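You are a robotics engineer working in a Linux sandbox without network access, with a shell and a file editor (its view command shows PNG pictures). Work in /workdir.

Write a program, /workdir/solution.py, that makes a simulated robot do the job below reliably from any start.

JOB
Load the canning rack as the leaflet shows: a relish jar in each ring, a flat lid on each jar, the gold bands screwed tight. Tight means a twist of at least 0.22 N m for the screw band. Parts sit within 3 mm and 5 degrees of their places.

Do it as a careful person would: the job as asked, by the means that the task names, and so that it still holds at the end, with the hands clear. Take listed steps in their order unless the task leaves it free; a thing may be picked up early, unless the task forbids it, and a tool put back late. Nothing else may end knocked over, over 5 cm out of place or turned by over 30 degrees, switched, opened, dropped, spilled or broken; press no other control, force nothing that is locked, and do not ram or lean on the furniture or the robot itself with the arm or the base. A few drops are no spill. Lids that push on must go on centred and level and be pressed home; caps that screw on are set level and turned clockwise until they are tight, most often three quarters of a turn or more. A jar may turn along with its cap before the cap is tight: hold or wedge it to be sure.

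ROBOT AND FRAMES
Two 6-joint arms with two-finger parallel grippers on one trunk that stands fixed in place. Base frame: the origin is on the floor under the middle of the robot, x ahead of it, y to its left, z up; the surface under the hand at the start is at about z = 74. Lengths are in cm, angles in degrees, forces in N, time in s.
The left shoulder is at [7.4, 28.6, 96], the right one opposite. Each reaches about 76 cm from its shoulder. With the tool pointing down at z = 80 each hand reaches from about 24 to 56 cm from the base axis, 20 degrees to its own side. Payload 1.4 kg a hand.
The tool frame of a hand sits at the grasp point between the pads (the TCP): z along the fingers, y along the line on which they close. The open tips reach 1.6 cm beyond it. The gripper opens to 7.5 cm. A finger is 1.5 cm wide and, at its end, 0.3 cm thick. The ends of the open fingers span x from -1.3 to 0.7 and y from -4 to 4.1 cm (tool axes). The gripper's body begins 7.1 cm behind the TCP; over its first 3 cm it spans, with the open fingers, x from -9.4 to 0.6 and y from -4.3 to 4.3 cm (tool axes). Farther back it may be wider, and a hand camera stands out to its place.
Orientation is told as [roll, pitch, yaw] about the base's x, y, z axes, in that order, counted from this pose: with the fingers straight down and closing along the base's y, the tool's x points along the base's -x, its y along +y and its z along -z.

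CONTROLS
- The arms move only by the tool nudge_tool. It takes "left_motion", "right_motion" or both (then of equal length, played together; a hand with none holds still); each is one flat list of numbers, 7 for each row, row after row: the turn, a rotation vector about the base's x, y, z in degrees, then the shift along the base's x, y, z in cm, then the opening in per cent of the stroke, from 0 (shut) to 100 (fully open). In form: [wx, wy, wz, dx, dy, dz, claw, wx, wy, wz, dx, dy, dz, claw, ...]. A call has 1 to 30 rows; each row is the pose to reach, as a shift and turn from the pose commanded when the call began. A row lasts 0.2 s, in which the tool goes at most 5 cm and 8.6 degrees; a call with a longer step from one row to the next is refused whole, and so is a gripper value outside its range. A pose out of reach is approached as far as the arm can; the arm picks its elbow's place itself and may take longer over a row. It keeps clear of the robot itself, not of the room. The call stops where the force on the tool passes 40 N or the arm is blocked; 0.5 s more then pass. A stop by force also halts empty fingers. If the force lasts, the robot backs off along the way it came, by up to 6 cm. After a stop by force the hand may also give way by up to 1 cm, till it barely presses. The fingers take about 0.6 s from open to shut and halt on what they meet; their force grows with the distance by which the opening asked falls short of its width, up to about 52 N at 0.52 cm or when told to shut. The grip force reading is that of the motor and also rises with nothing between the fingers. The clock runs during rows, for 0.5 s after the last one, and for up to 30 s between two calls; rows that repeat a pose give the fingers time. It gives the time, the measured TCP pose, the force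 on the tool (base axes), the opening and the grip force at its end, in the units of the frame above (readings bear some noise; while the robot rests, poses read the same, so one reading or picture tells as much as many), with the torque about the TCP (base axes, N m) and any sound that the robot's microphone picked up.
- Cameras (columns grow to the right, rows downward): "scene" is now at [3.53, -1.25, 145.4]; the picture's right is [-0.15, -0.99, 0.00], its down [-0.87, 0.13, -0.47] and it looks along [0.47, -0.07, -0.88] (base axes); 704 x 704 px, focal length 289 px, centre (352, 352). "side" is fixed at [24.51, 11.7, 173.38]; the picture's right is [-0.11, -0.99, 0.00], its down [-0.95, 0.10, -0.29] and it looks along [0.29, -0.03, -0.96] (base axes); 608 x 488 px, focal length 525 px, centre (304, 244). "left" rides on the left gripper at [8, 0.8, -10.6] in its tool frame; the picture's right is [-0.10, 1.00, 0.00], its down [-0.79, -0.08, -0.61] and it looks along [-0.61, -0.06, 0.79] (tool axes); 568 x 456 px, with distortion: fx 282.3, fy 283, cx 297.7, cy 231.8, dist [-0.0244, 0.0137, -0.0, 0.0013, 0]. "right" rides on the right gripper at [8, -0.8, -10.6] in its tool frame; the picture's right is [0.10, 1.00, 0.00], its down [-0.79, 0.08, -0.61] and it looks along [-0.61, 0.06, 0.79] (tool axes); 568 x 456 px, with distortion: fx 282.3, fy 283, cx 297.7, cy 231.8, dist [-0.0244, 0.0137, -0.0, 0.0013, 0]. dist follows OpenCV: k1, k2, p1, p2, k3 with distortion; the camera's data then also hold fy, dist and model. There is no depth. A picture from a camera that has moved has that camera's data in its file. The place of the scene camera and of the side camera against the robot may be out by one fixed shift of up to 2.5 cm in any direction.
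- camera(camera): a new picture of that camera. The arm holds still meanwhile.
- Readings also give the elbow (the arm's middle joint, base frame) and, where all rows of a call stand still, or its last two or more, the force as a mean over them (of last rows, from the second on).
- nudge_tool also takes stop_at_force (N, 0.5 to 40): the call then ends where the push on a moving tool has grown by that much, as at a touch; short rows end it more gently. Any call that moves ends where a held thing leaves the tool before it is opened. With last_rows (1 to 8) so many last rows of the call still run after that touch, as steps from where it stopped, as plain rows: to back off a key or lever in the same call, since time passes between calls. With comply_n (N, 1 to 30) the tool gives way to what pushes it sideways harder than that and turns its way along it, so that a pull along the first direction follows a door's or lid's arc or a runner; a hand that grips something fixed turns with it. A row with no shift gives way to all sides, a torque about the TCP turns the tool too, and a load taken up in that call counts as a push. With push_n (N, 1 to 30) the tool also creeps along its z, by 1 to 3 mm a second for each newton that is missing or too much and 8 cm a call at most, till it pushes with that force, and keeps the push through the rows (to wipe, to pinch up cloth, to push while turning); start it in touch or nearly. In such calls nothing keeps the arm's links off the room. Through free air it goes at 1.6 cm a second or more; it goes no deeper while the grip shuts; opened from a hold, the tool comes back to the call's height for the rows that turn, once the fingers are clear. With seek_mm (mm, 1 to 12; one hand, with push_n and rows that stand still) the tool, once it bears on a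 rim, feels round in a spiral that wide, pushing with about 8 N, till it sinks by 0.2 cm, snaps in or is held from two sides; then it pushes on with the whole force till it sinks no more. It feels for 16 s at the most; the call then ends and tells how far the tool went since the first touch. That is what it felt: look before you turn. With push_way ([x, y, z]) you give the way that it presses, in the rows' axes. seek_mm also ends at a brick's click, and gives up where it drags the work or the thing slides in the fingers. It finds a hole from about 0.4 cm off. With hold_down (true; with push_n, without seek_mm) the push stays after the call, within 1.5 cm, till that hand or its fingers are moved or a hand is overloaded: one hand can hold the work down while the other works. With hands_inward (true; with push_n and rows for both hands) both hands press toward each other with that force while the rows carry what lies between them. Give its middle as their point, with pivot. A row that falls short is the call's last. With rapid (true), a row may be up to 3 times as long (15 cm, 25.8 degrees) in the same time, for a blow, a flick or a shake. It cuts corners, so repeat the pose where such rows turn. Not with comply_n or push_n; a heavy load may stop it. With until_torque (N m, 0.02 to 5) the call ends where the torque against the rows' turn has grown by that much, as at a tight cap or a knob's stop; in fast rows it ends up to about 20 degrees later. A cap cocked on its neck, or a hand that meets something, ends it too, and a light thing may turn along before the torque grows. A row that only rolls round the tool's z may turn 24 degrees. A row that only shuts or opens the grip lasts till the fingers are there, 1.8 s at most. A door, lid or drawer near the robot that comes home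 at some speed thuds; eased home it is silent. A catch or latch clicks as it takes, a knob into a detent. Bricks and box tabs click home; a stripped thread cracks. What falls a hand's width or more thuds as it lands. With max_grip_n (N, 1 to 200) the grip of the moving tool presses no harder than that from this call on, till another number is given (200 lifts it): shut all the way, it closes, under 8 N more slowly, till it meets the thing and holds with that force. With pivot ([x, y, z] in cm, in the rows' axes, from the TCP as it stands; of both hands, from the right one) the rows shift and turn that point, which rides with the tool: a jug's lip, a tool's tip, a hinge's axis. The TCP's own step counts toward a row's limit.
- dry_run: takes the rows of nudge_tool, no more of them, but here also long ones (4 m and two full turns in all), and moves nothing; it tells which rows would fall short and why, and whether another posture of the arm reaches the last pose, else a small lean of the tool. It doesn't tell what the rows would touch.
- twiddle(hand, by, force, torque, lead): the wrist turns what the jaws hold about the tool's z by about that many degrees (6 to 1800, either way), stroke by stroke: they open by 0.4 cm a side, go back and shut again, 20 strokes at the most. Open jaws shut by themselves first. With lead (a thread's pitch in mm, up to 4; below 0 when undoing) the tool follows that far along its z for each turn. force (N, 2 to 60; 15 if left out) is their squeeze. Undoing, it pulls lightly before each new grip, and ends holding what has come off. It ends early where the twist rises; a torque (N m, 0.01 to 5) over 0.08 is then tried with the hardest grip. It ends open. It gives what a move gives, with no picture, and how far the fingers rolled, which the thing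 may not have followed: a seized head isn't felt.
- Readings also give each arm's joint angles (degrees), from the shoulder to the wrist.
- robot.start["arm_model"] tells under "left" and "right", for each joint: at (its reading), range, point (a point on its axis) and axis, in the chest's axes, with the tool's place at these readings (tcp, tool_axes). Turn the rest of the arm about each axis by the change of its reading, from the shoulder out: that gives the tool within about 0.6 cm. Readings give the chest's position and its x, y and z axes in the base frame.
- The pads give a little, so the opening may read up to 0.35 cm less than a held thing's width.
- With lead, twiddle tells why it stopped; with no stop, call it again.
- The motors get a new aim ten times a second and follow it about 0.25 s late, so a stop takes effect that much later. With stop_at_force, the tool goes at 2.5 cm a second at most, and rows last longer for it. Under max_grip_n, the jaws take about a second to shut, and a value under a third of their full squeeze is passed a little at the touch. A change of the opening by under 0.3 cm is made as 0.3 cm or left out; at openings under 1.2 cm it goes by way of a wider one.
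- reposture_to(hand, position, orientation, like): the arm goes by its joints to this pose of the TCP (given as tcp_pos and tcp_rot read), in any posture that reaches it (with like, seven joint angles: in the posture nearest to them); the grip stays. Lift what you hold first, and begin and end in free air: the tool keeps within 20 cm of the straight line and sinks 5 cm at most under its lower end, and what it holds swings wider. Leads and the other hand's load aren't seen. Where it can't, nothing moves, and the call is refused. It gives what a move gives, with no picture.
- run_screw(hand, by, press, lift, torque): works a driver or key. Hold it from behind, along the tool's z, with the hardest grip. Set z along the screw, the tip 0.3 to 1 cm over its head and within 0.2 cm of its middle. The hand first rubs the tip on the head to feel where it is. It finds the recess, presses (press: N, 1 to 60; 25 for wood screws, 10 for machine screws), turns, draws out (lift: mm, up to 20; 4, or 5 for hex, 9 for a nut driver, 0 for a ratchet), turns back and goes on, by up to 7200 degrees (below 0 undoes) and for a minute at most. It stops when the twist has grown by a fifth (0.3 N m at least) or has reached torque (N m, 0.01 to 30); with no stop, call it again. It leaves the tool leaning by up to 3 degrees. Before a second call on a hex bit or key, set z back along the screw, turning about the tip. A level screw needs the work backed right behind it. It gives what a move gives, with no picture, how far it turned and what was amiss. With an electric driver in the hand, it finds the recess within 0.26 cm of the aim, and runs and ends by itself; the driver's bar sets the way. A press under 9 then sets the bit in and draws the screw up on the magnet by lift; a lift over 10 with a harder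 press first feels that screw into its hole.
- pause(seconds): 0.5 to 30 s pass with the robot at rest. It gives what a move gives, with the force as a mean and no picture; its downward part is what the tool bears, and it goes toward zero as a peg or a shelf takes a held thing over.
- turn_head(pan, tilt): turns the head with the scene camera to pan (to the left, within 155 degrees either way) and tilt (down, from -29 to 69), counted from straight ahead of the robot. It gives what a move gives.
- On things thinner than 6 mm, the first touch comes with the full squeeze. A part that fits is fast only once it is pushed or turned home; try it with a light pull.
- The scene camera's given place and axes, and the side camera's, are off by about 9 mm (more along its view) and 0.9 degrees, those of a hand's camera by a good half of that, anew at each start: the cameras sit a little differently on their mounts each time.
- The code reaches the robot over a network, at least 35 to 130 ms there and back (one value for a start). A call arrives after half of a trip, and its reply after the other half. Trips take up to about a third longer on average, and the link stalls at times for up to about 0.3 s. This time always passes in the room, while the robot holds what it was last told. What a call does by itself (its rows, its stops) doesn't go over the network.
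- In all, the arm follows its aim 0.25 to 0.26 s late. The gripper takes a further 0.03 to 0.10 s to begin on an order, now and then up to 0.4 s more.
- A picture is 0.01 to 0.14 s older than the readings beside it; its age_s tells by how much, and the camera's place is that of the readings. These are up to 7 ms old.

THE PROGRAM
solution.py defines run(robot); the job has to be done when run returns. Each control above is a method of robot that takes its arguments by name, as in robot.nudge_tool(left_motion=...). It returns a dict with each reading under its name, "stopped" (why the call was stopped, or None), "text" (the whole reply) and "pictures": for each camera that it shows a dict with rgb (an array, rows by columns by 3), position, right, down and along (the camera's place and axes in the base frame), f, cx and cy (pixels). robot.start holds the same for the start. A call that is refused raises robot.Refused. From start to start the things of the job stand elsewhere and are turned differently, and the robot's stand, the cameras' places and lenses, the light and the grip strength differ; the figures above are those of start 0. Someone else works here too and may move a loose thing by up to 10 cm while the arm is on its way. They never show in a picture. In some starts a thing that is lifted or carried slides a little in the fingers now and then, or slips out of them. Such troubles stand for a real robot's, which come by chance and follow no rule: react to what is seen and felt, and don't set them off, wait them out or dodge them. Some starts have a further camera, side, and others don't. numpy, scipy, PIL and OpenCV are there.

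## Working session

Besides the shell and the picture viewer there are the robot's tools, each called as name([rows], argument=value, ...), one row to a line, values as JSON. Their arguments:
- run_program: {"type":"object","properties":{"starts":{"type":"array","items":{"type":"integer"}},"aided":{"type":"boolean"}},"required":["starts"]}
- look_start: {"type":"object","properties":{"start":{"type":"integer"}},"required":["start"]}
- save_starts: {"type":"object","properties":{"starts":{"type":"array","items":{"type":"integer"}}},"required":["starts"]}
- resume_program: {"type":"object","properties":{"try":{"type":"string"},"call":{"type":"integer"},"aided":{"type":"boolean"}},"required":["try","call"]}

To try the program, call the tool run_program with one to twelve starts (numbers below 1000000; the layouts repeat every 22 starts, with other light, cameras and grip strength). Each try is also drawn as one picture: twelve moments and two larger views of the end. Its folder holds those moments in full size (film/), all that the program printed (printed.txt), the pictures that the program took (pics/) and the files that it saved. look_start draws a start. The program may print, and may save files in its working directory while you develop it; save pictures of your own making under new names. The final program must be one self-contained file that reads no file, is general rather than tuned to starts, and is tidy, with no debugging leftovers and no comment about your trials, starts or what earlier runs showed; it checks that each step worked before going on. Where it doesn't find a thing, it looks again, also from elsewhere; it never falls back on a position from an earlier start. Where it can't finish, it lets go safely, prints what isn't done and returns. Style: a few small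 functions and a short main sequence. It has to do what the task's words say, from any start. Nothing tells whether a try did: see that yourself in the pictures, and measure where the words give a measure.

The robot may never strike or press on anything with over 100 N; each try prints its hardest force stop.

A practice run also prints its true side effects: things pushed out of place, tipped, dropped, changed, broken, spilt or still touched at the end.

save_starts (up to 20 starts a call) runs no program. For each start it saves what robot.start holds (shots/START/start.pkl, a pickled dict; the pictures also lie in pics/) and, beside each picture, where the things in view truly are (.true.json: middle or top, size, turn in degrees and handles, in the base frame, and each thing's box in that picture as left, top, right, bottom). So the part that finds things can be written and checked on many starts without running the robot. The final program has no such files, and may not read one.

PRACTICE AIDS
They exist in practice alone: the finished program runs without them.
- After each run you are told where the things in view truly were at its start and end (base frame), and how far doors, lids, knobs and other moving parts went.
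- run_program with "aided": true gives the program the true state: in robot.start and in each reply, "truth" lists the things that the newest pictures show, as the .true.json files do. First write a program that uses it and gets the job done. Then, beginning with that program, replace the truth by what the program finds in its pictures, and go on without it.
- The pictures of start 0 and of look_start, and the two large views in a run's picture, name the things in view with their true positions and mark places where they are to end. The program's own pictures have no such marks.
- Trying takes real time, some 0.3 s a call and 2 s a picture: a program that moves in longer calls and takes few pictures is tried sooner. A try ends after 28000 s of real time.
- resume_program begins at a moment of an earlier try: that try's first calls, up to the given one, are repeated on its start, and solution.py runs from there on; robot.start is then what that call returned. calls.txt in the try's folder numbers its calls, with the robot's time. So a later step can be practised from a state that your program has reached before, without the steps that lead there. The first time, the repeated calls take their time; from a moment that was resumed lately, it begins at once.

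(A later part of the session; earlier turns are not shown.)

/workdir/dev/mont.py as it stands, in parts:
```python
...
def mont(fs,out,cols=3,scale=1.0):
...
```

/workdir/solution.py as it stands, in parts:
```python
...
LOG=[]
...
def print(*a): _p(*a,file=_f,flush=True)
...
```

```bash
cd /workdir; mkdir -p src; cat > src/a_core.py <<'E'
import cv2
import numpy as np
from scipy.optimize import least_squares
from scipy.spatial import cKDTree
from scipy.spatial.transform import Rotation

TABLE = 74.0
PLATE = TABLE + 0.3
DOT_PITCH = 1.4
UP = np.array([0.0, 0.0, 1.0])
DOWN = np.diag([-1.0, 1.0, -1.0])
SIDE = {"left": 1, "right": -1}
MOUNT = {"left": ([8.0, 0.79, -10.68], [-28.46, -31.38, 91.76]),
         "right": ([8.0, -0.79, -10.68], [-30.58, -27.72, 81.09])}
APEX = np.array([0.55, 3.9, 1.55])
ERROR_SCALE = np.array([1.5, 2.5, 2.5, 2.5, 2.5, 2.5, 3, 3, 3, 0.8, 0.8, 0.6, 0.6, 0.6, 0.6, 0.6, 0.6])


def rot(vector):
    return Rotation.from_rotvec(vector, degrees=True).as_matrix()


def rotvec(matrix):
    return Rotation.from_matrix(matrix).as_rotvec(degrees=True)


def spin(angle):
    return rot(np.multiply.outer(angle, UP))


def aim(heading, pitch):
    """Tool axes with the jaws closing level and the fingers leaning by pitch toward heading."""
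    return spin(heading) @ rot([0, -pitch, 0]) @ DOWN


def wrap(angle, period=360):
    return (angle + period / 2) % period - period / 2


def forward(side, joints, error=np.zeros(17)):
    """Tool poses for rows of joint angles; error holds joint offsets, sag, base lean and base shift."""
    a = np.atleast_2d(joints)
    lean = np.radians(np.cumsum(a[:, 1:4], axis=1) - [0, 13.76, 0])
    levers = np.cumsum((np.sin(lean) * [0.46, 0.44, 0.42])[:, ::-1], axis=1)[:, ::-1]
    a = a + error[:6] + np.pad((levers - [0.7, 0.5, 0.1]) * error[6:9], ((0, 0), (1, 2)))
    axes = rot([error[9], error[10], 0])
    point = np.array([6, 30 * side, 96]) + error[11:14]
    x, y, z = np.eye(3)
    links = ((z, 0, [2, 0, 0]), (y, 0, [0, 0, 26.4]), (y, 90, [24.5, 0, 6]), (y, 90, [0, 0, -7.4]),
             (x, 0, [0, 0, 0]), (z, 0, [-4.4, 0, -16.63]))
    for angle, (axis, zero, link) in zip(a.T, links):
        axes = axes @ rot(np.outer(angle - zero, axis))
        point = point + axes @ link
    return point, axes @ DOWN


def inverse(side, point, axes):
    """Joint angles for tool poses, and how far (cm) the arm is from being fully stretched."""
    wrist = point + axes @ [-4.4, 0, -16.63] - [6, 30 * side, 96]
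    swing = np.degrees(np.arctan2(wrist[..., 1], wrist[..., 0]))
    lean, tip, roll = Rotation.from_matrix(spin(-swing) @ axes @ DOWN).as_euler("YXZ").T
    x = np.hypot(wrist[..., 0], wrist[..., 1]) - 2 + 7.4 * np.sin(lean)
    z = wrist[..., 2] + 7.4 * np.cos(lean)
    bend = np.arccos(np.clip((x * x + z * z - 26.4 ** 2 - 25.224 ** 2) / (2 * 26.4 * 25.224), -1, 1))
    shoulder = np.degrees(np.arctan2(x, z) - np.arctan2(25.224 * np.sin(bend), 26.4 + 25.224 * np.cos(bend)))
    elbow = np.degrees(bend) + 13.76
    joints = [swing, shoulder, elbow, np.degrees(lean) + 180 - shoulder - elbow, np.degrees(tip), np.degrees(roll)]
    return np.stack(joints, axis=-1), 51.624 - np.hypot(x, z)


class View:
    """A picture and the pose of its camera."""

    def __init__(self, picture):
        self.rgb = picture["rgb"].astype(np.float32)
        self.point = np.array(picture["position"], float)
        self.axes = Rotation.from_matrix(np.array([picture[k] for k in ("right", "down", "along")]).T).as_matrix()
        self.lens = np.array([[picture["f"], 0, picture["cx"]], [0, picture.get("fy", picture["f"]), picture["cy"]],
                              [0, 0, 1.0]])
        self.dist = np.array(picture.get("dist", np.zeros(5)), float)

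    def project(self, points):
        local = (points - self.point) @ self.axes
        xy = local[..., :2] / np.maximum(local[..., 2:], 1e-3)
        r2 = np.minimum((xy ** 2).sum(-1, keepdims=True), 4)
        k1, k2, _, p2, _ = self.dist
        xy = xy * (1 + k1 * r2 + k2 * r2 ** 2 + 2 * p2 * xy[..., :1]) + r2 * [p2, 0]
        return xy * np.diag(self.lens)[:2] + self.lens[:2, 2]

    def rays(self, pixels):
        xy = cv2.undistortPoints(np.reshape(pixels, (-1, 1, 2)).astype(float), self.lens, self.dist)[:, 0]
        return np.c_[xy, np.ones(len(xy))] @ self.axes.T

    def on_level(self, pixels, z):
        rays = self.rays(pixels)
        return self.point + rays * (z - self.point[2]) / np.minimum(rays[:, 2:], -1e-3)

    def sample(self, image, points):
        """Image values where the points appear; NaN outside the picture."""
        uv = np.clip(self.project(points), -9, 9999).astype(np.float32).reshape(-1, points.shape[-2], 2)
        values = cv2.remap(image, uv[..., 0], uv[..., 1], cv2.INTER_LINEAR, borderValue=(np.nan,) * 3)
        return values.reshape(points.shape[:-1] + image.shape[2:])


def circle(count):
    angle = np.linspace(0, 2 * np.pi, count, endpoint=False)
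    return np.c_[np.cos(angle), np.sin(angle), np.zeros(count)]


def largest_blob(mask):
    _, labels, stats, _ = cv2.connectedComponentsWithStats(mask.astype(np.uint8))
    return np.nonzero(labels == 1 + np.argmax(stats[1:, 4]))


def finger_apexes(red):
    """Pixels of the two open fingertips, dark against a bright background."""
    red = cv2.GaussianBlur(red, (0, 0), 0.7)
    apexes = []
    for left, lean in ((170, 0.35), (320, -0.45)):
        area = red[150:300, left:left + 120]
        level = 0.65 * np.percentile(area[-30:], 20) + 0.35 * np.median(area[:50])
        v, u = largest_blob(cv2.morphologyEx((area < level).astype(np.uint8), cv2.MORPH_OPEN, np.ones((3, 3))))
        top = np.argmin(v - lean * u)
        u, v = u[top] + left, v[top] + 150
        zoom = cv2.resize(red[v - 8:v + 9, u - 8:u + 9], None, fx=8, fy=8, interpolation=cv2.INTER_CUBIC)
        b, a = largest_blob(zoom < np.percentile(zoom, [8, 60]).mean())
        end = b - lean * a < (b - lean * a).min() + 16
        apexes.append([u - 8.5 + (a[end].mean() + 0.5) / 8, v - 8.5 + (b[end].mean() + 0.5) / 8])
    return np.array(apexes)


def dark_dots(view):
    grey = cv2.GaussianBlur(view.rgb.mean(2), (0, 0), 0.6)
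    paper = cv2.morphologyEx(grey, cv2.MORPH_CLOSE, cv2.getStructuringElement(cv2.MORPH_ELLIPSE, (17, 17)))
    _, _, stats, centres = cv2.connectedComponentsWithStats((grey < 0.55 * paper).astype(np.uint8))
    width, height, area = stats[:, 2:].T
    round_ = (area > 0.45 * width * height) & (np.maximum(width, height) < 2.8 * np.minimum(width, height))
    return centres[(area >= 4) & (area < 260) & round_]


def index_dots(flat):
    """Whole lattice indices of the plate's dots, grown outward from a regular patch."""
    gaps, near = cKDTree(flat).query(flat, 5)
    pitch = np.median(gaps[:, 1:3])
    steps = (flat[near[:, 1:]] - flat[:, None]) @ [1, 1j]
    regular = abs(abs(steps) / pitch - 1) < 0.15
    turn = np.angle((steps[regular] ** 4).sum()) / 4
    seeds = flat[regular.all(1)]
    if not len(seeds) or not 0.7 < pitch / DOT_PITCH < 1.4:
        return None
    seed = seeds[np.argmin(np.linalg.norm(seeds - seeds.mean(0), axis=1))]
    index = (flat - seed) @ spin(np.degrees(turn))[:2, :2] / pitch
    for radius, slack in ((2.3, 0.25), (3.5, 0.25), (5, 0.2), (7, 0.2), (10, 0.15), (20, 0.13), (20, 0.13)):
        whole = np.round(index)
        keep = (np.linalg.norm(index - whole, axis=1) < slack) & (np.linalg.norm(whole, axis=1) < radius)
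        warp = cv2.findHomography(flat[keep], whole[keep])[0] if keep.sum() > 5 else None
        if warp is None:
            return None
        index = cv2.perspectiveTransform(flat[None], warp)[0]
    return whole, keep, seed, np.degrees(turn)


def fit_camera(view, points, pixels):
    point, axes = view.point, view.axes

    def misses(change):
        view.point, view.axes = point + change[:3], rot(change[3:]) @ axes
        return (view.project(points) - pixels).ravel()

    return np.median(abs(misses(least_squares(misses, np.zeros(6), loss="soft_l1", f_scale=0.5).x)))


def sight_rack(view, centre, yaw):
    """The camera's pose in the frame of the rack, from the dots and the rim of its plate, or None."""
    pixels = dark_dots(view)
    flat = view.on_level(pixels, PLATE)[:, :2]
    near = np.linalg.norm(flat - centre[:2], axis=1) < 16
    lattice = index_dots(flat[near]) if near.sum() > 25 else None
    if lattice is None or lattice[1].sum() < 25:
        return None
    whole, keep, seed, turn = lattice
    frame = spin(yaw + wrap(turn - yaw, 90))
    dots = np.c_[whole[keep] * DOT_PITCH, np.zeros(keep.sum())] @ spin(turn).T @ frame
    local = copy.copy(view)
    local.point, local.axes = (view.point - [*seed, PLATE]) @ frame, frame.T @ view.axes
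    fit_camera(local, dots, pixels[near][keep])
    red, blue = view.rgb[..., 0], view.rgb[..., 2]
    warmth = np.where(red > 60, (red - blue) / (red + blue + 20), np.nan)
    middles = (np.mgrid[-7:8, -7:8, 0:1].reshape(3, -1).T + np.round(dots.mean(0) / DOT_PITCH)) * DOT_PITCH
    inner, outer = (local.sample(warmth, middles[:, None] + circle(90) * radius) for radius in (10.5, 11.3))
    stray = (np.linalg.norm(dots - middles[:, None], axis=2) > 11).sum(1)
    middle = middles[np.argmax(np.nansum(np.clip(outer - inner, -0.2, 0.2), axis=1) - 0.2 * stray)]
    local.point = local.point - middle
    inside = np.linalg.norm(dots - middle, axis=1) < 10
    if inside.sum() < 20 or fit_camera(local, (dots - middle)[inside], pixels[near][keep][inside]) > 0.6:
        return None
    return local.point, local.axes


class Arm:
    """One arm, addressed in true poses: its readings are corrected by a model fitted to its camera's views."""

    def __init__(self, robot, name):
        self.robot, self.name, self.side = robot, name, SIDE[name]
        self.error = np.zeros(17)
        self.mount = np.array(MOUNT[name][0])
        self.claw = 100
        self.take(robot.start)
        self.sent = self.read
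        self.goal = self.pose

    def take(self, reply):
        self.reply = reply
        axes = Rotation.from_euler("xyz", reply[self.name + "_tcp_rot"], degrees=True).as_matrix() @ DOWN
        self.read = np.array(reply[self.name + "_tcp_pos"]), axes
        self.width = reply[self.name + "_grip_width"]
        self.force = np.array(reply[self.name + "_wrist_force"])
        self.moment = np.array(reply[self.name + "_moment"])

    @property
    def pose(self):
        return self.to_true(*self.read)

    def to_true(self, point, axes):
        joints, _ = inverse(self.side, point, axes)
        (plain,), (plain_axes,) = forward(self.side, joints)
        (true,), (true_axes,) = forward(self.side, joints, self.error)
        return true + point - plain, true_axes @ plain_axes.T @ axes

    def to_read(self, point, axes):
        read, read_axes = point, axes
        for _ in range(4):
            true, true_axes = self.to_true(read, read_axes)
            read, read_axes = read + point - true, axes @ true_axes.T @ read_axes
        return read, read_axes

    def look(self):
        view = View(self.robot.camera(camera=self.name)["pictures"][self.name])
        axes = view.axes @ rot(MOUNT[self.name][1]).T
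        view.read = view.point - axes @ MOUNT[self.name][0], axes
        return self.locate(view)

    def locate(self, view):
        view.tool = point, axes = self.to_true(*view.read)
        view.point = point + axes @ self.mount
        view.axes = axes @ rot(self.error[14:]) @ rot(MOUNT[self.name][1])
        return view

    def find_mount(self, views):
        """Places the camera on the hand from where the open fingertips appear."""
        view = views[0]
        rays = view.rays(finger_apexes(np.max([v.rgb[..., 0] for v in views], axis=0))) @ view.tool[1]
        rays /= np.linalg.norm(rays[:, ::2], axis=1, keepdims=True)
        self.mount = APEX * [1, 0, 1] - rays.mean(0) * 2 * APEX[1] / (rays[1, 1] - rays[0, 1])

    def send(self, poses, **options):
        """Plays read poses as rows; returns whether they all ran."""
        point, axes = self.sent
        rows = [[*rotvec(a @ axes.T), *(p - point), self.claw] for p, a in poses]
        self.take(self.robot.nudge_tool(**{self.name + "_motion": np.ravel(rows).tolist()}, **options))
        done = not self.reply["stopped"] and "out of reach" not in self.reply["text"]
        self.sent = poses[-1] if done else self.read
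        return done

    def move(self, point=None, axes=None, claw=None, speed=12, rate=35, rest=0, **options):
        """A straight, eased move at about speed cm/s and rate degrees/s."""
        start, start_axes = self.goal
        self.goal = point, axes = start if point is None else np.array(point), start_axes if axes is None else axes
        self.claw = self.claw if claw is None else claw
        target, target_axes = self.to_read(point, axes)
        start, start_axes = self.sent
        turn = rotvec(target_axes @ start_axes.T)
        count = int(max(np.linalg.norm(target - start) / speed, np.linalg.norm(turn) / rate) / 0.2 * 1.2) + 1
        shares = np.interp(np.arange(1, count + 1) / count, [0, 0.2, 0.8, 1], [0, 0.14, 0.86, 1])
        poses = [(start + s * (target - start), rot(s * turn) @ start_axes) for s in [*shares] + [1] * rest]
        for first in range(0, len(poses), 30):
            if not self.send(poses[first:first + 30], **options):
                self.goal = self.pose
                return False
        return True

    def settle(self, within=0.06, tries=4):
        """Takes out what friction and load leave between the goal and the readings."""
        target, target_axes = self.to_read(*self.goal)
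        for _ in range(tries):
            miss, turn = target - self.read[0], rotvec(target_axes @ self.read[1].T)
            if np.linalg.norm(miss) < within and np.linalg.norm(turn) < 10 * within:
                break
            self.send([(self.sent[0] + miss * 0.8, rot(turn * 0.8) @ self.sent[1])] * 2)
E
sed -i 's/^import cv2$/import copy\n\nimport cv2/' src/a_core.py
cat > dev/dbg.py <<'E'
import pickle, traceback
np.set_printoptions(precision=2,suppress=True,linewidth=200)
_f=open('out.txt','w');LOG=[]
def log(*a): print(*a,file=_f,flush=True)
def state(a,tag=''):
    p,R=a.pose;g,G=a.goal
    log(f"{tag} t={a.reply['time_s']} {a.name[0]} p{p} e{p-g} r{rotvec(R@G.T).round(1)} f{a.force} m{a.moment} w{a.width}",a.reply['stopped'] or '',*[l for l in a.reply['text'].split('\n') if not l.startswith(('left_','right_','time_s','chest','head')) and 'joints allow' not in l])
def keep(view,tag,**kw):
    LOG.append(dict(tag=tag,view=view,**kw))
def dump():
    traceback.print_exc(file=_f)
    for l in LOG:
        if 'view' in l and not isinstance(l['view'],dict):
            l['view']=dict(l['view'].__dict__);l['view']['rgb']=l['view']['rgb'].astype(np.uint8)
    pickle.dump(LOG,open('log.pkl','wb'))
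def things(r,name): return [t for t in r['truth'] if t['name']==name]
def nearest(r,name,p):
    T=things(r,name)
    return min(T,key=lambda t:np.linalg.norm(np.array(t['centre'])-p)) if T else None
def calibrate_fixed(arm,obs,c,yaw):
    J=np.array([inverse(arm.side,*v.read)[0] for v,_ in obs]);P=np.array([o[0] for _,o in obs]);A=np.array([o[1] for _,o in obs])
    def f(x):
        e=x*ERROR_SCALE;p,R=forward(arm.side,J,e)
        pc=p+R@arm.mount;Rc=R@rot(e[14:])@rot(MOUNT[arm.name][1])
        F=Rc@A.transpose(0,2,1);o=pc-np.einsum('nij,nj->ni',F,P)
        return np.r_[((o-c)/.08).ravel(),((rotvec(F)-[0,0,yaw])/.15).ravel(),x]
    r=least_squares(f,np.zeros(17));arm.error=r.x*ERROR_SCALE;arm.goal=arm.to_true(*arm.sent)
    log(arm.name,arm.error,'res',np.sqrt((r.fun[:-17]**2).mean()),arm.mount)
def aided_cal(arm,c,yaw):
    az=np.degrees(np.arctan2(c[1]-30*arm.side,c[0]-6));obs=[];vs=[]
    for dh,pitch,back,z in((0,10,5,94),(50,8,5,88),(-50,8,5,88),(0,28,10,88),(0,0,3,85)):
        r=np.hypot(c[1]-30*arm.side,c[0]-6);p=c-spin(az+dh)@[back,0,0]-spin(az)@[max(0,r-46),0,0];p[2]=z
        arm.move(p,aim(az+dh,pitch),speed=18,rest=2);v=arm.look();vs.append(v)
        o=sight_rack(v,c,yaw)
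        if o is not None:obs.append((v,o))
    for k in range(2):
        arm.find_mount([arm.locate(v) for v in vs]);calibrate_fixed(arm,obs,c,yaw)
E
cat > dev/e5.py <<'E'
def truth_of(a,name,p,tag=''):
    r=a.robot.camera(camera=a.name);t=nearest(r,name,p)
    v=View(r['pictures'][a.name]);axes=v.axes@rot(MOUNT[a.name][1]).T;v.read=v.point-axes@MOUNT[a.name][0],axes
    keep(a.locate(v),tag,truth=r['truth'])
    log('   ',tag,name,t['centre'],t['yaw'],t['tilt'],'| jar',*[(j['centre'],j['yaw'],j['tilt']) for j in [nearest(r,'relish jar',p)] if j and name!='relish jar'])
    return np.array(t['centre'])
def az_of(a,p): return np.degrees(np.arctan2(p[1]-30*a.side,p[0]-6))
def pick(a,name,p,pitch,dz,pad,grip,dh=0):
    p=np.array(p);R=aim(az_of(a,p)+dh,pitch);g=p+UP*dz-R@[0,0,pad]
    a.move([*a.goal[0][:2],90]);a.move([*g[:2],90],R,claw=100);a.move(g+UP*5,rest=1);truth_of(a,name,p,'hover')
    a.move(g+UP*2);a.settle();truth_of(a,name,p,'hover2');a.move(g,speed=4);a.settle();state(a,'at');truth_of(a,name,p,'at')
    a.move(claw=0,rest=5,max_grip_n=grip);state(a,'shut');truth_of(a,name,p,'shut')
    a.move(g+UP*3,speed=5);truth_of(a,name,p+UP*3,'lift');a.move([*g[:2],90]);return g-p
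def bring(a,name,target,rel,pitch,above,dh=0):
    R=aim(az_of(a,target)+dh,pitch);rel=R@a.goal[1].T@rel
    a.move([*(target+rel)[:2],90],R);a.move(target+rel+UP*(above+2),rest=1);truth_of(a,name,target+UP*(above+2),'over2')
    a.move(target+rel+UP*above,speed=4)
    for k in range(2):
        a.settle();c=truth_of(a,name,target+UP*above,'over');a.goal=(a.pose[0]+target+UP*above-c,R)
    a.settle();return R
def run(robot):
    try:
        a=Arm(robot,'left');b=Arm(robot,'right');b.move([26,-36,98],aim(0,5))
        t=things(robot.start,'canning rack')[0];c=np.array([*t['centre'][:2],PLATE]);yaw=wrap(t['yaw'],90)
        aided_cal(a,c,yaw)
        ring=c+spin(yaw)@[-4.78,-4.78,0]
        rel=pick(a,'relish jar',[32.6,30,77.9],15,2.2,.5,200)
        bring(a,'relish jar',ring+UP*3.9,rel,15,3.5)
        a.move(a.goal[0]-UP*3.8,speed=3,rest=2);state(a,'down');j=truth_of(a,'relish jar',ring,'down')
        a.move(claw=100,rest=3);j=truth_of(a,'relish jar',ring,'open');a.move(a.goal[0]+UP*4,speed=5);j=truth_of(a,'relish jar',ring,'up')
        rel=pick(a,'flat lid',[34.1,-11.1,76.35],15,0,1.0,12)
        bring(a,'flat lid',j+UP*4.05,rel,15,.8)
        a.move(a.goal[0]-UP*.9,speed=2,rest=2);state(a,'down');truth_of(a,'flat lid',j,'down')
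        a.move(claw=80,rest=3);truth_of(a,'flat lid',j,'open');a.move(a.goal[0]+UP*4,speed=5);truth_of(a,'flat lid',j,'up')
        rel=pick(a,'screw band',[43,-9,74.7],15,.3,.9,30,dh=0)
        bring(a,'screw band',j+UP*3.5,rel,15,1.5,dh=60)
        state(a,'ready');pickle.dump((a.error,a.mount,a.sent,a.goal,j),open('st.pkl','wb'))
        a.move(a.goal[0]-UP*1.8,speed=2,rest=2);state(a,'down');truth_of(a,'screw band',j,'down')
        for k in range(6):
            g,G=a.goal;Z=spin(-20)
            a.move(j+Z@(g-j),Z@G,rest=1,max_grip_n=200);state(a,'turn');truth_of(a,'screw band',j,'turn')
    finally: dump()
E
cat src/a_core.py dev/dbg.py dev/e5.py > solution.py; python3 -c "
import pickle,numpy as np
exec(open('src/a_core.py').read())
a=np.array([10,30,80,60,10,20.]);p,R=forward(1,a);print(inverse(1,p[0],R[0]),inverse(1,p,R))
v=View(pickle.load(open('shots/1/start.pkl','rb'))['pictures']['left']);print(sight_rack(v,np.array([39,12]),2))
X=np.array([[39,22,74.],[30,-10,74]]);print(v.project(X),cv2.projectPoints((X-v.point)@v.axes,np.zeros(3),np.zeros(3),v.lens,v.dist)[0])"
```

```text
(array([10.        , 29.99999173, 79.99922665, 60.00078162, 10.        ,
       20.        ]), np.float64(8.38248778333245)) (array([[10.        , 29.99999173, 79.99922665, 60.00078162, 10.        ,
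        20.        ]]), array([8.38248778]))
(array([-18.33028083,   4.62615775,  35.33992179]), array([[ 0.14895921,  0.73687527,  0.65941337],
       [ 0.98884282, -0.11168997, -0.09856588],
       [ 0.0010191 ,  0.66673847, -0.74529107]]))
[[345.2471061  167.52158716]
 [ 99.02121194 125.94354974]] [[[345.2471061  167.52158716]]

 [[ 99.02121194 125.94354974]]]
```

run_program(starts=[1], aided=true)

```text
start 1: the program ran to its end; ended at 147 s after 136 calls; force stops 0; side effects: cn band1 is still touched; picture: runs/008_start1/film.png
truly, at the start (base frame, cm): canning rack middle [39.0, 12.0, 76.6], turned -88.0 degrees; relish jar middle [42.5, 43.0, 77.9], turned 112.0 degrees; flat lid middle [25.9, -9.6, 76.4], turned -101.0 degrees; relish jar middle [54.9, 44.2, 77.9], turned -173.0 degrees; flat lid middle [24.3, -18.1, 76.4], turned -101.0 degrees; relish jar middle [32.6, 30.0, 77.9], turned 137.0 degrees; flat lid middle [34.1, -11.1, 76.4], turned -101.0 degrees; relish jar middle [53.8, 31.5, 77.9], turned 34.0 degrees; flat lid middle [32.5, -19.6, 76.4], turned -101.0 degrees; screw band middle [43.0, -9.0, 74.7], turned -90.0 degrees; screw band middle [46.6, -17.3, 74.7], turned -85.0 degrees; screw band middle [54.9, -6.8, 74.7], turned 86.0 degrees; screw band middle [63.6, -14.1, 74.7], turned 141.0 degrees; peg board middle [29.2, -14.6, 75.1], turned -101.0 degrees; white pizza box lid flap middle [37.5, -31.9, 74.1], turned to 0.0 degrees (shut 90.0, open 0.0); white pizza box left lid wing middle [27.4, -42.2, 74.1], turned to 0.0 degrees (shut 90.0, open 0.0)
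truly, at the end (base frame, cm): canning rack middle [38.5, 12.8, 76.6], turned -92.0 degrees; relish jar middle [42.5, 43.0, 77.9], turned 112.0 degrees; flat lid middle [25.9, -9.6, 76.4], turned -101.0 degrees; relish jar middle [54.9, 44.2, 77.9], turned -173.0 degrees; flat lid middle [24.3, -18.1, 76.4], turned -101.0 degrees; relish jar middle [33.8, 8.2, 78.7], turned 90.0 degrees; flat lid middle [34.0, 8.2, 82.6], turned -162.0 degrees; relish jar middle [53.8, 31.5, 77.9], turned 34.0 degrees; flat lid middle [32.5, -19.6, 76.4], turned -101.0 degrees; screw band middle [33.6, 7.3, 83.4], turned -143.0 degrees; screw band middle [46.6, -17.3, 74.7], turned -85.0 degrees; screw band middle [54.9, -6.8, 74.7], turned 86.0 degrees; screw band middle [63.6, -14.1, 74.7], turned 141.0 degrees; white pizza box left lid wing middle [27.4, -42.2, 74.1], turned to 0.0 degrees (shut 90.0, open 0.0); peg board middle [29.2, -14.6, 75.1], turned -101.0 degrees; white pizza box lid flap middle [37.5, -31.9, 74.1], turned to 0.0 degrees (shut 90.0, open 0.0)
truly, parts that move: white pizza box lid flap turns from 90 (shut) to 0 (open) degrees: 0 at the start, 0 to 0 on the way, 0 at the end; white pizza box left lid wing turns from 90 (shut) to 0 (open) degrees: 0 at the start, 0 to 0 on the way, 0 at the end; white pizza box lid turns from 90 (shut) to 0 (open) degrees: 0 at the start, 0 to 0 on the way, 0 at the end
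```

```bash
cd /workdir/runs/008_start1; cat out.txt | cut -c1-200; cat > /workdir/dev/show.py <<'E'
import sys,pickle,cv2,numpy as np
sys.path.insert(0,'/workdir/dev');from mont import mont
def show(run,idx,cols=4,crop=(170,60,450,330),k=1.4):
    L=[l for l in pickle.load(open(f'/workdir/runs/{run}/log.pkl','rb')) if 'view' in l]
    ims=[]
    for i in idx:
        l=L[i];im=l['view']['rgb'][...,::-1]
        if crop: im=im[crop[1]:crop[3],crop[0]:crop[2]]
        im=cv2.resize(im,None,fx=k,fy=k,interpolation=cv2.INTER_CUBIC if k>1 else cv2.INTER_AREA);cv2.putText(im,f"{i} {l['tag']}",(5,18),0,.6,(0,255,255),2);ims.append(im)
    mont(ims,'/workdir/view/a.png',cols)
if __name__=='__main__':
    if len(sys.argv)==2: print([(i,l['tag']) for i,l in enumerate(l for l in pickle.load(open(f'/workdir/runs/{sys.argv[1]}/log.pkl','rb')) if 'view' in l)])
    elif sys.argv[2]=='full': show(sys.argv[1],[int(x) for x in sys.argv[3:]],3,None,.9)
    else: show(sys.argv[1],[int(x) for x in sys.argv[2:]])
E
python3 /workdir/dev/show.py 008_start1 10 13 14 18 20 21 24 25 29 30 32 35
```

```text
left [-0.64 -0.64  0.75 -3.56  1.68 -0.43  1.18 -1.03  1.9  -0.    0.02 -1.28 -0.18 -0.37 -0.05 -0.04  0.14] res 0.40222757228773376 [  7.81   0.12 -10.24]
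left [-0.64 -0.64  0.75 -3.56  1.69 -0.4   1.21 -1.04  1.93 -0.    0.02 -1.28 -0.19 -0.37 -0.05 -0.04  0.16] res 0.4078819010145088 [  7.81   0.12 -10.23]
    hover relish jar [32.6, 30.0, 77.9] 137.0 0 | jar
    hover2 relish jar [32.6, 30.0, 77.9] 137.0 0 | jar
at t=34.0 l p[32.45 30.   80.53] e[-0.03  0.   -0.05] r[-0. -0.  0.] f[-2.6 -1.4  1. ] m[ 0.02 -0.06 -0.04] w7.49 
    at relish jar [32.6, 30.0, 77.9] 137.0 0 | jar
shut t=36.0 l p[32.4  29.91 80.5 ] e[-0.07 -0.09 -0.09] r[ 0.1  0.2 -0. ] f[-0.7  0.9  0.2] m[-0.05 -0.03 -0.01] w5.79 
    shut relish jar [32.6, 30.0, 77.9] 137.0 0 | jar
    lift relish jar [31.9, 30.0, 80.4] 137.0 1 | jar
    over2 relish jar [34.1, 7.6, 83.5] 99.0 1 | jar
    over relish jar [34.3, 7.3, 81.7] 98.0 0 | jar
    over relish jar [34.5, 7.0, 81.8] 98.0 1 | jar
down t=58.8 l p[34.26  6.92 81.33] e[-0.05  0.03  0.75] r[0.  0.2 0.3] f[0.3 0.3 4.5] m[-0.04  0.16 -0.02] w5.79 
    down relish jar [34.4, 7.0, 78.7] 98.0 0 | jar
    open relish jar [34.4, 7.0, 78.7] 98.0 0 | jar
    up relish jar [34.4, 7.0, 78.7] 98.0 0 | jar
    hover flat lid [34.1, -11.1, 76.4] -101.0 0 | jar ([34.4, 7.0, 78.7], 98.0, 0)
    hover2 flat lid [34.1, -11.1, 76.4] -101.0 0 | jar ([34.4, 7.0, 78.7], 98.0, 0)
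at t=75.7 l p[ 33.99 -10.93  77.35] e[ 0.04 -0.04  0.04] r[0.1 0.  0.1] f[-1.1  2.4  0. ] m[-0.01 -0.01 -0.03] w7.49 
    at flat lid [34.1, -11.1, 76.4] -101.0 0 | jar ([34.4, 7.0, 78.7], 98.0, 0)
shut t=77.8 l p[ 33.96 -10.82  77.2 ] e[ 0.01  0.07 -0.11] r[0.1 0.2 0.1] f[-3.5  5.6  0.5] m[-0.07 -0.03  0.03] w5.06 
    shut flat lid [34.2, -11.0, 76.4] -101.0 0 | jar ([34.4, 7.0, 78.7], 98.0, 0)
    lift flat lid [34.2, -10.9, 79.0] -101.0 1 | jar ([34.4, 7.0, 78.7], 98.0, 0)
    over2 flat lid [34.6, 6.8, 86.1] -84.0 1 | jar ([34.4, 7.0, 78.7], 98.0, 0)
    over flat lid [34.6, 6.9, 83.9] -84.0 0 | jar ([34.4, 7.0, 78.7], 98.0, 0)
    over flat lid [34.4, 7.0, 83.5] -84.0 0 | jar ([34.4, 7.0, 78.7], 98.0, 0)
down t=90.6 l p[34.1   7.16 83.69] e[ 0.1  -0.14  0.35] r[-0.1 -0.1  0. ] f[ 0.8 -0.3  2. ] m[0.02 0.01 0.03] w5.02 
    down flat lid [34.5, 6.9, 83.0] -84.0 1 | jar ([34.4, 7.0, 78.7], 98.0, 0)
    open flat lid [34.3, 7.1, 82.6] -83.0 0 | jar ([34.4, 7.0, 78.7], 98.0, 0)
    up flat lid [34.3, 7.1, 82.6] -83.0 0 | jar ([34.4, 7.0, 78.7], 98.0, 0)
    hover screw band [43.0, -9.0, 74.7] -90.0 0 | jar ([34.4, 7.0, 78.7], 98.0, 0)
    hover2 screw band [43.0, -9.0, 74.7] -90.0 0 | jar ([34.4, 7.0, 78.7], 98.0, 0)
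at t=110.6 l p[43.03 -8.96 76.1 ] e[ 0.19 -0.13  0.23] r[-0.3 -0.2 -0.1] f[ 2.3 -1.9 -0.2] m[ 0.04  0.   -0.02] w7.49 
    at screw band [43.0, -9.0, 74.7] -90.0 0 | jar ([34.4, 7.0, 78.7], 98.0, 0)
shut t=112.6 l p[42.97 -9.11 76.24] e[ 0.13 -0.28  0.37] r[-1.1 -1.1 -0.2] f[-4.6  4.8 -0.4] m[-0.02 -0.03  0.  ] w5.73 
    shut screw band [43.4, -9.3, 75.2] -90.0 1 | jar ([34.4, 7.0, 78.7], 98.0, 0)
    lift screw band [43.5, -9.4, 78.1] -90.0 2 | jar ([34.4, 7.0, 78.7], 98.0, 0)
    over2 screw band [34.8, 7.0, 86.3] -24.0 1 | jar ([33.6, 8.2, 78.7], 95.0, 0)
    over screw band [35.0, 7.4, 83.9] -24.0 1 | jar ([33.6, 8.2, 78.7], 95.0, 0)
    over screw band [34.5, 7.1, 83.5] -24.0 1 | jar ([33.6, 8.2, 78.7], 95.0, 0)
ready t=133.2 l p[33.49  6.51 84.75] e[ 0.03 -0.    0.04] r[ 0.  -0.   0.3] f[ 1.9 -2.3  0.1] m[0.01 0.03 0.02] w5.73 
down t=135.7 l p[33.55  6.43 84.42] e[ 0.08 -0.08  1.51] r[-0.5 -0.5 -0.2] f[ 1.1 -1.1  8. ] m[0.21 0.04 0.  ] w5.73 
    down screw band [34.5, 6.9, 83.5] -24.0 1 | jar ([33.6, 8.2, 78.7], 95.0, 0)
turn t=137.5 l p[33.33  6.61 84.41] e[-0.02 -0.25  1.5 ] r[-0.4 -0.6 -0.2] f[ 2.6 -3.1  8.8] m[0.24 0.04 0.03] w5.7 
    turn screw band [34.3, 6.7, 83.5] -44.0 1 | jar ([33.8, 8.2, 78.7], 92.0, 0)
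turn t=139.4 l p[33.07  7.11 84.38] e[-0.3  -0.12  1.48] r[ 0.2 -0.2  0.2] f[-1.3 -0.8 10. ] m[ 0.11 -0.12  0.11] w5.7 
    turn screw band [33.9, 6.8, 83.4] -64.0 0 | jar ([33.8, 8.2, 78.7], 90.0, 0)
turn t=141.2 l p[33.05  7.53 84.38] e[-0.46 -0.03  1.47] r[0.1 0.2 0.2] f[-1.4  0.3  9.7] m[ 0.05 -0.23  0.02] w5.7 
    turn screw band [33.8, 7.0, 83.5] -84.0 1 | jar ([33.8, 8.2, 78.7], 90.0, 0)
turn t=143.0 l p[33.3   7.8  84.38] e[-0.46 -0.03  1.47] r[0.1 0.1 0.8] f[-3.7  2.2  6.6] m[ 0.05 -0.2   0.04] w5.7 
    turn screw band [33.8, 7.1, 83.4] -103.0 0 | jar ([33.8, 8.2, 78.7], 90.0, 0)
turn t=144.8 l p[33.55  8.01 84.38] e[-0.53  0.    1.47] r[ 0.1 -0.1  0.5] f[-4.6  0.7  7.4] m[ 0.01 -0.14  0.04] w5.7 
    turn screw band [33.7, 7.1, 83.4] -123.0 1 | jar ([33.8, 8.2, 78.7], 90.0, 0)
turn t=146.7 l p[33.77  8.15 84.36] e[-0.68  0.1   1.46] r[0.6 0.1 0.5] f[-4.4  1.6  7.6] m[-0.01 -0.11  0.06] w5.7 
    turn screw band [33.6, 7.3, 83.4] -143.0 1 | jar ([33.8, 8.2, 78.7], 90.0, 0)
NoneType: None
```

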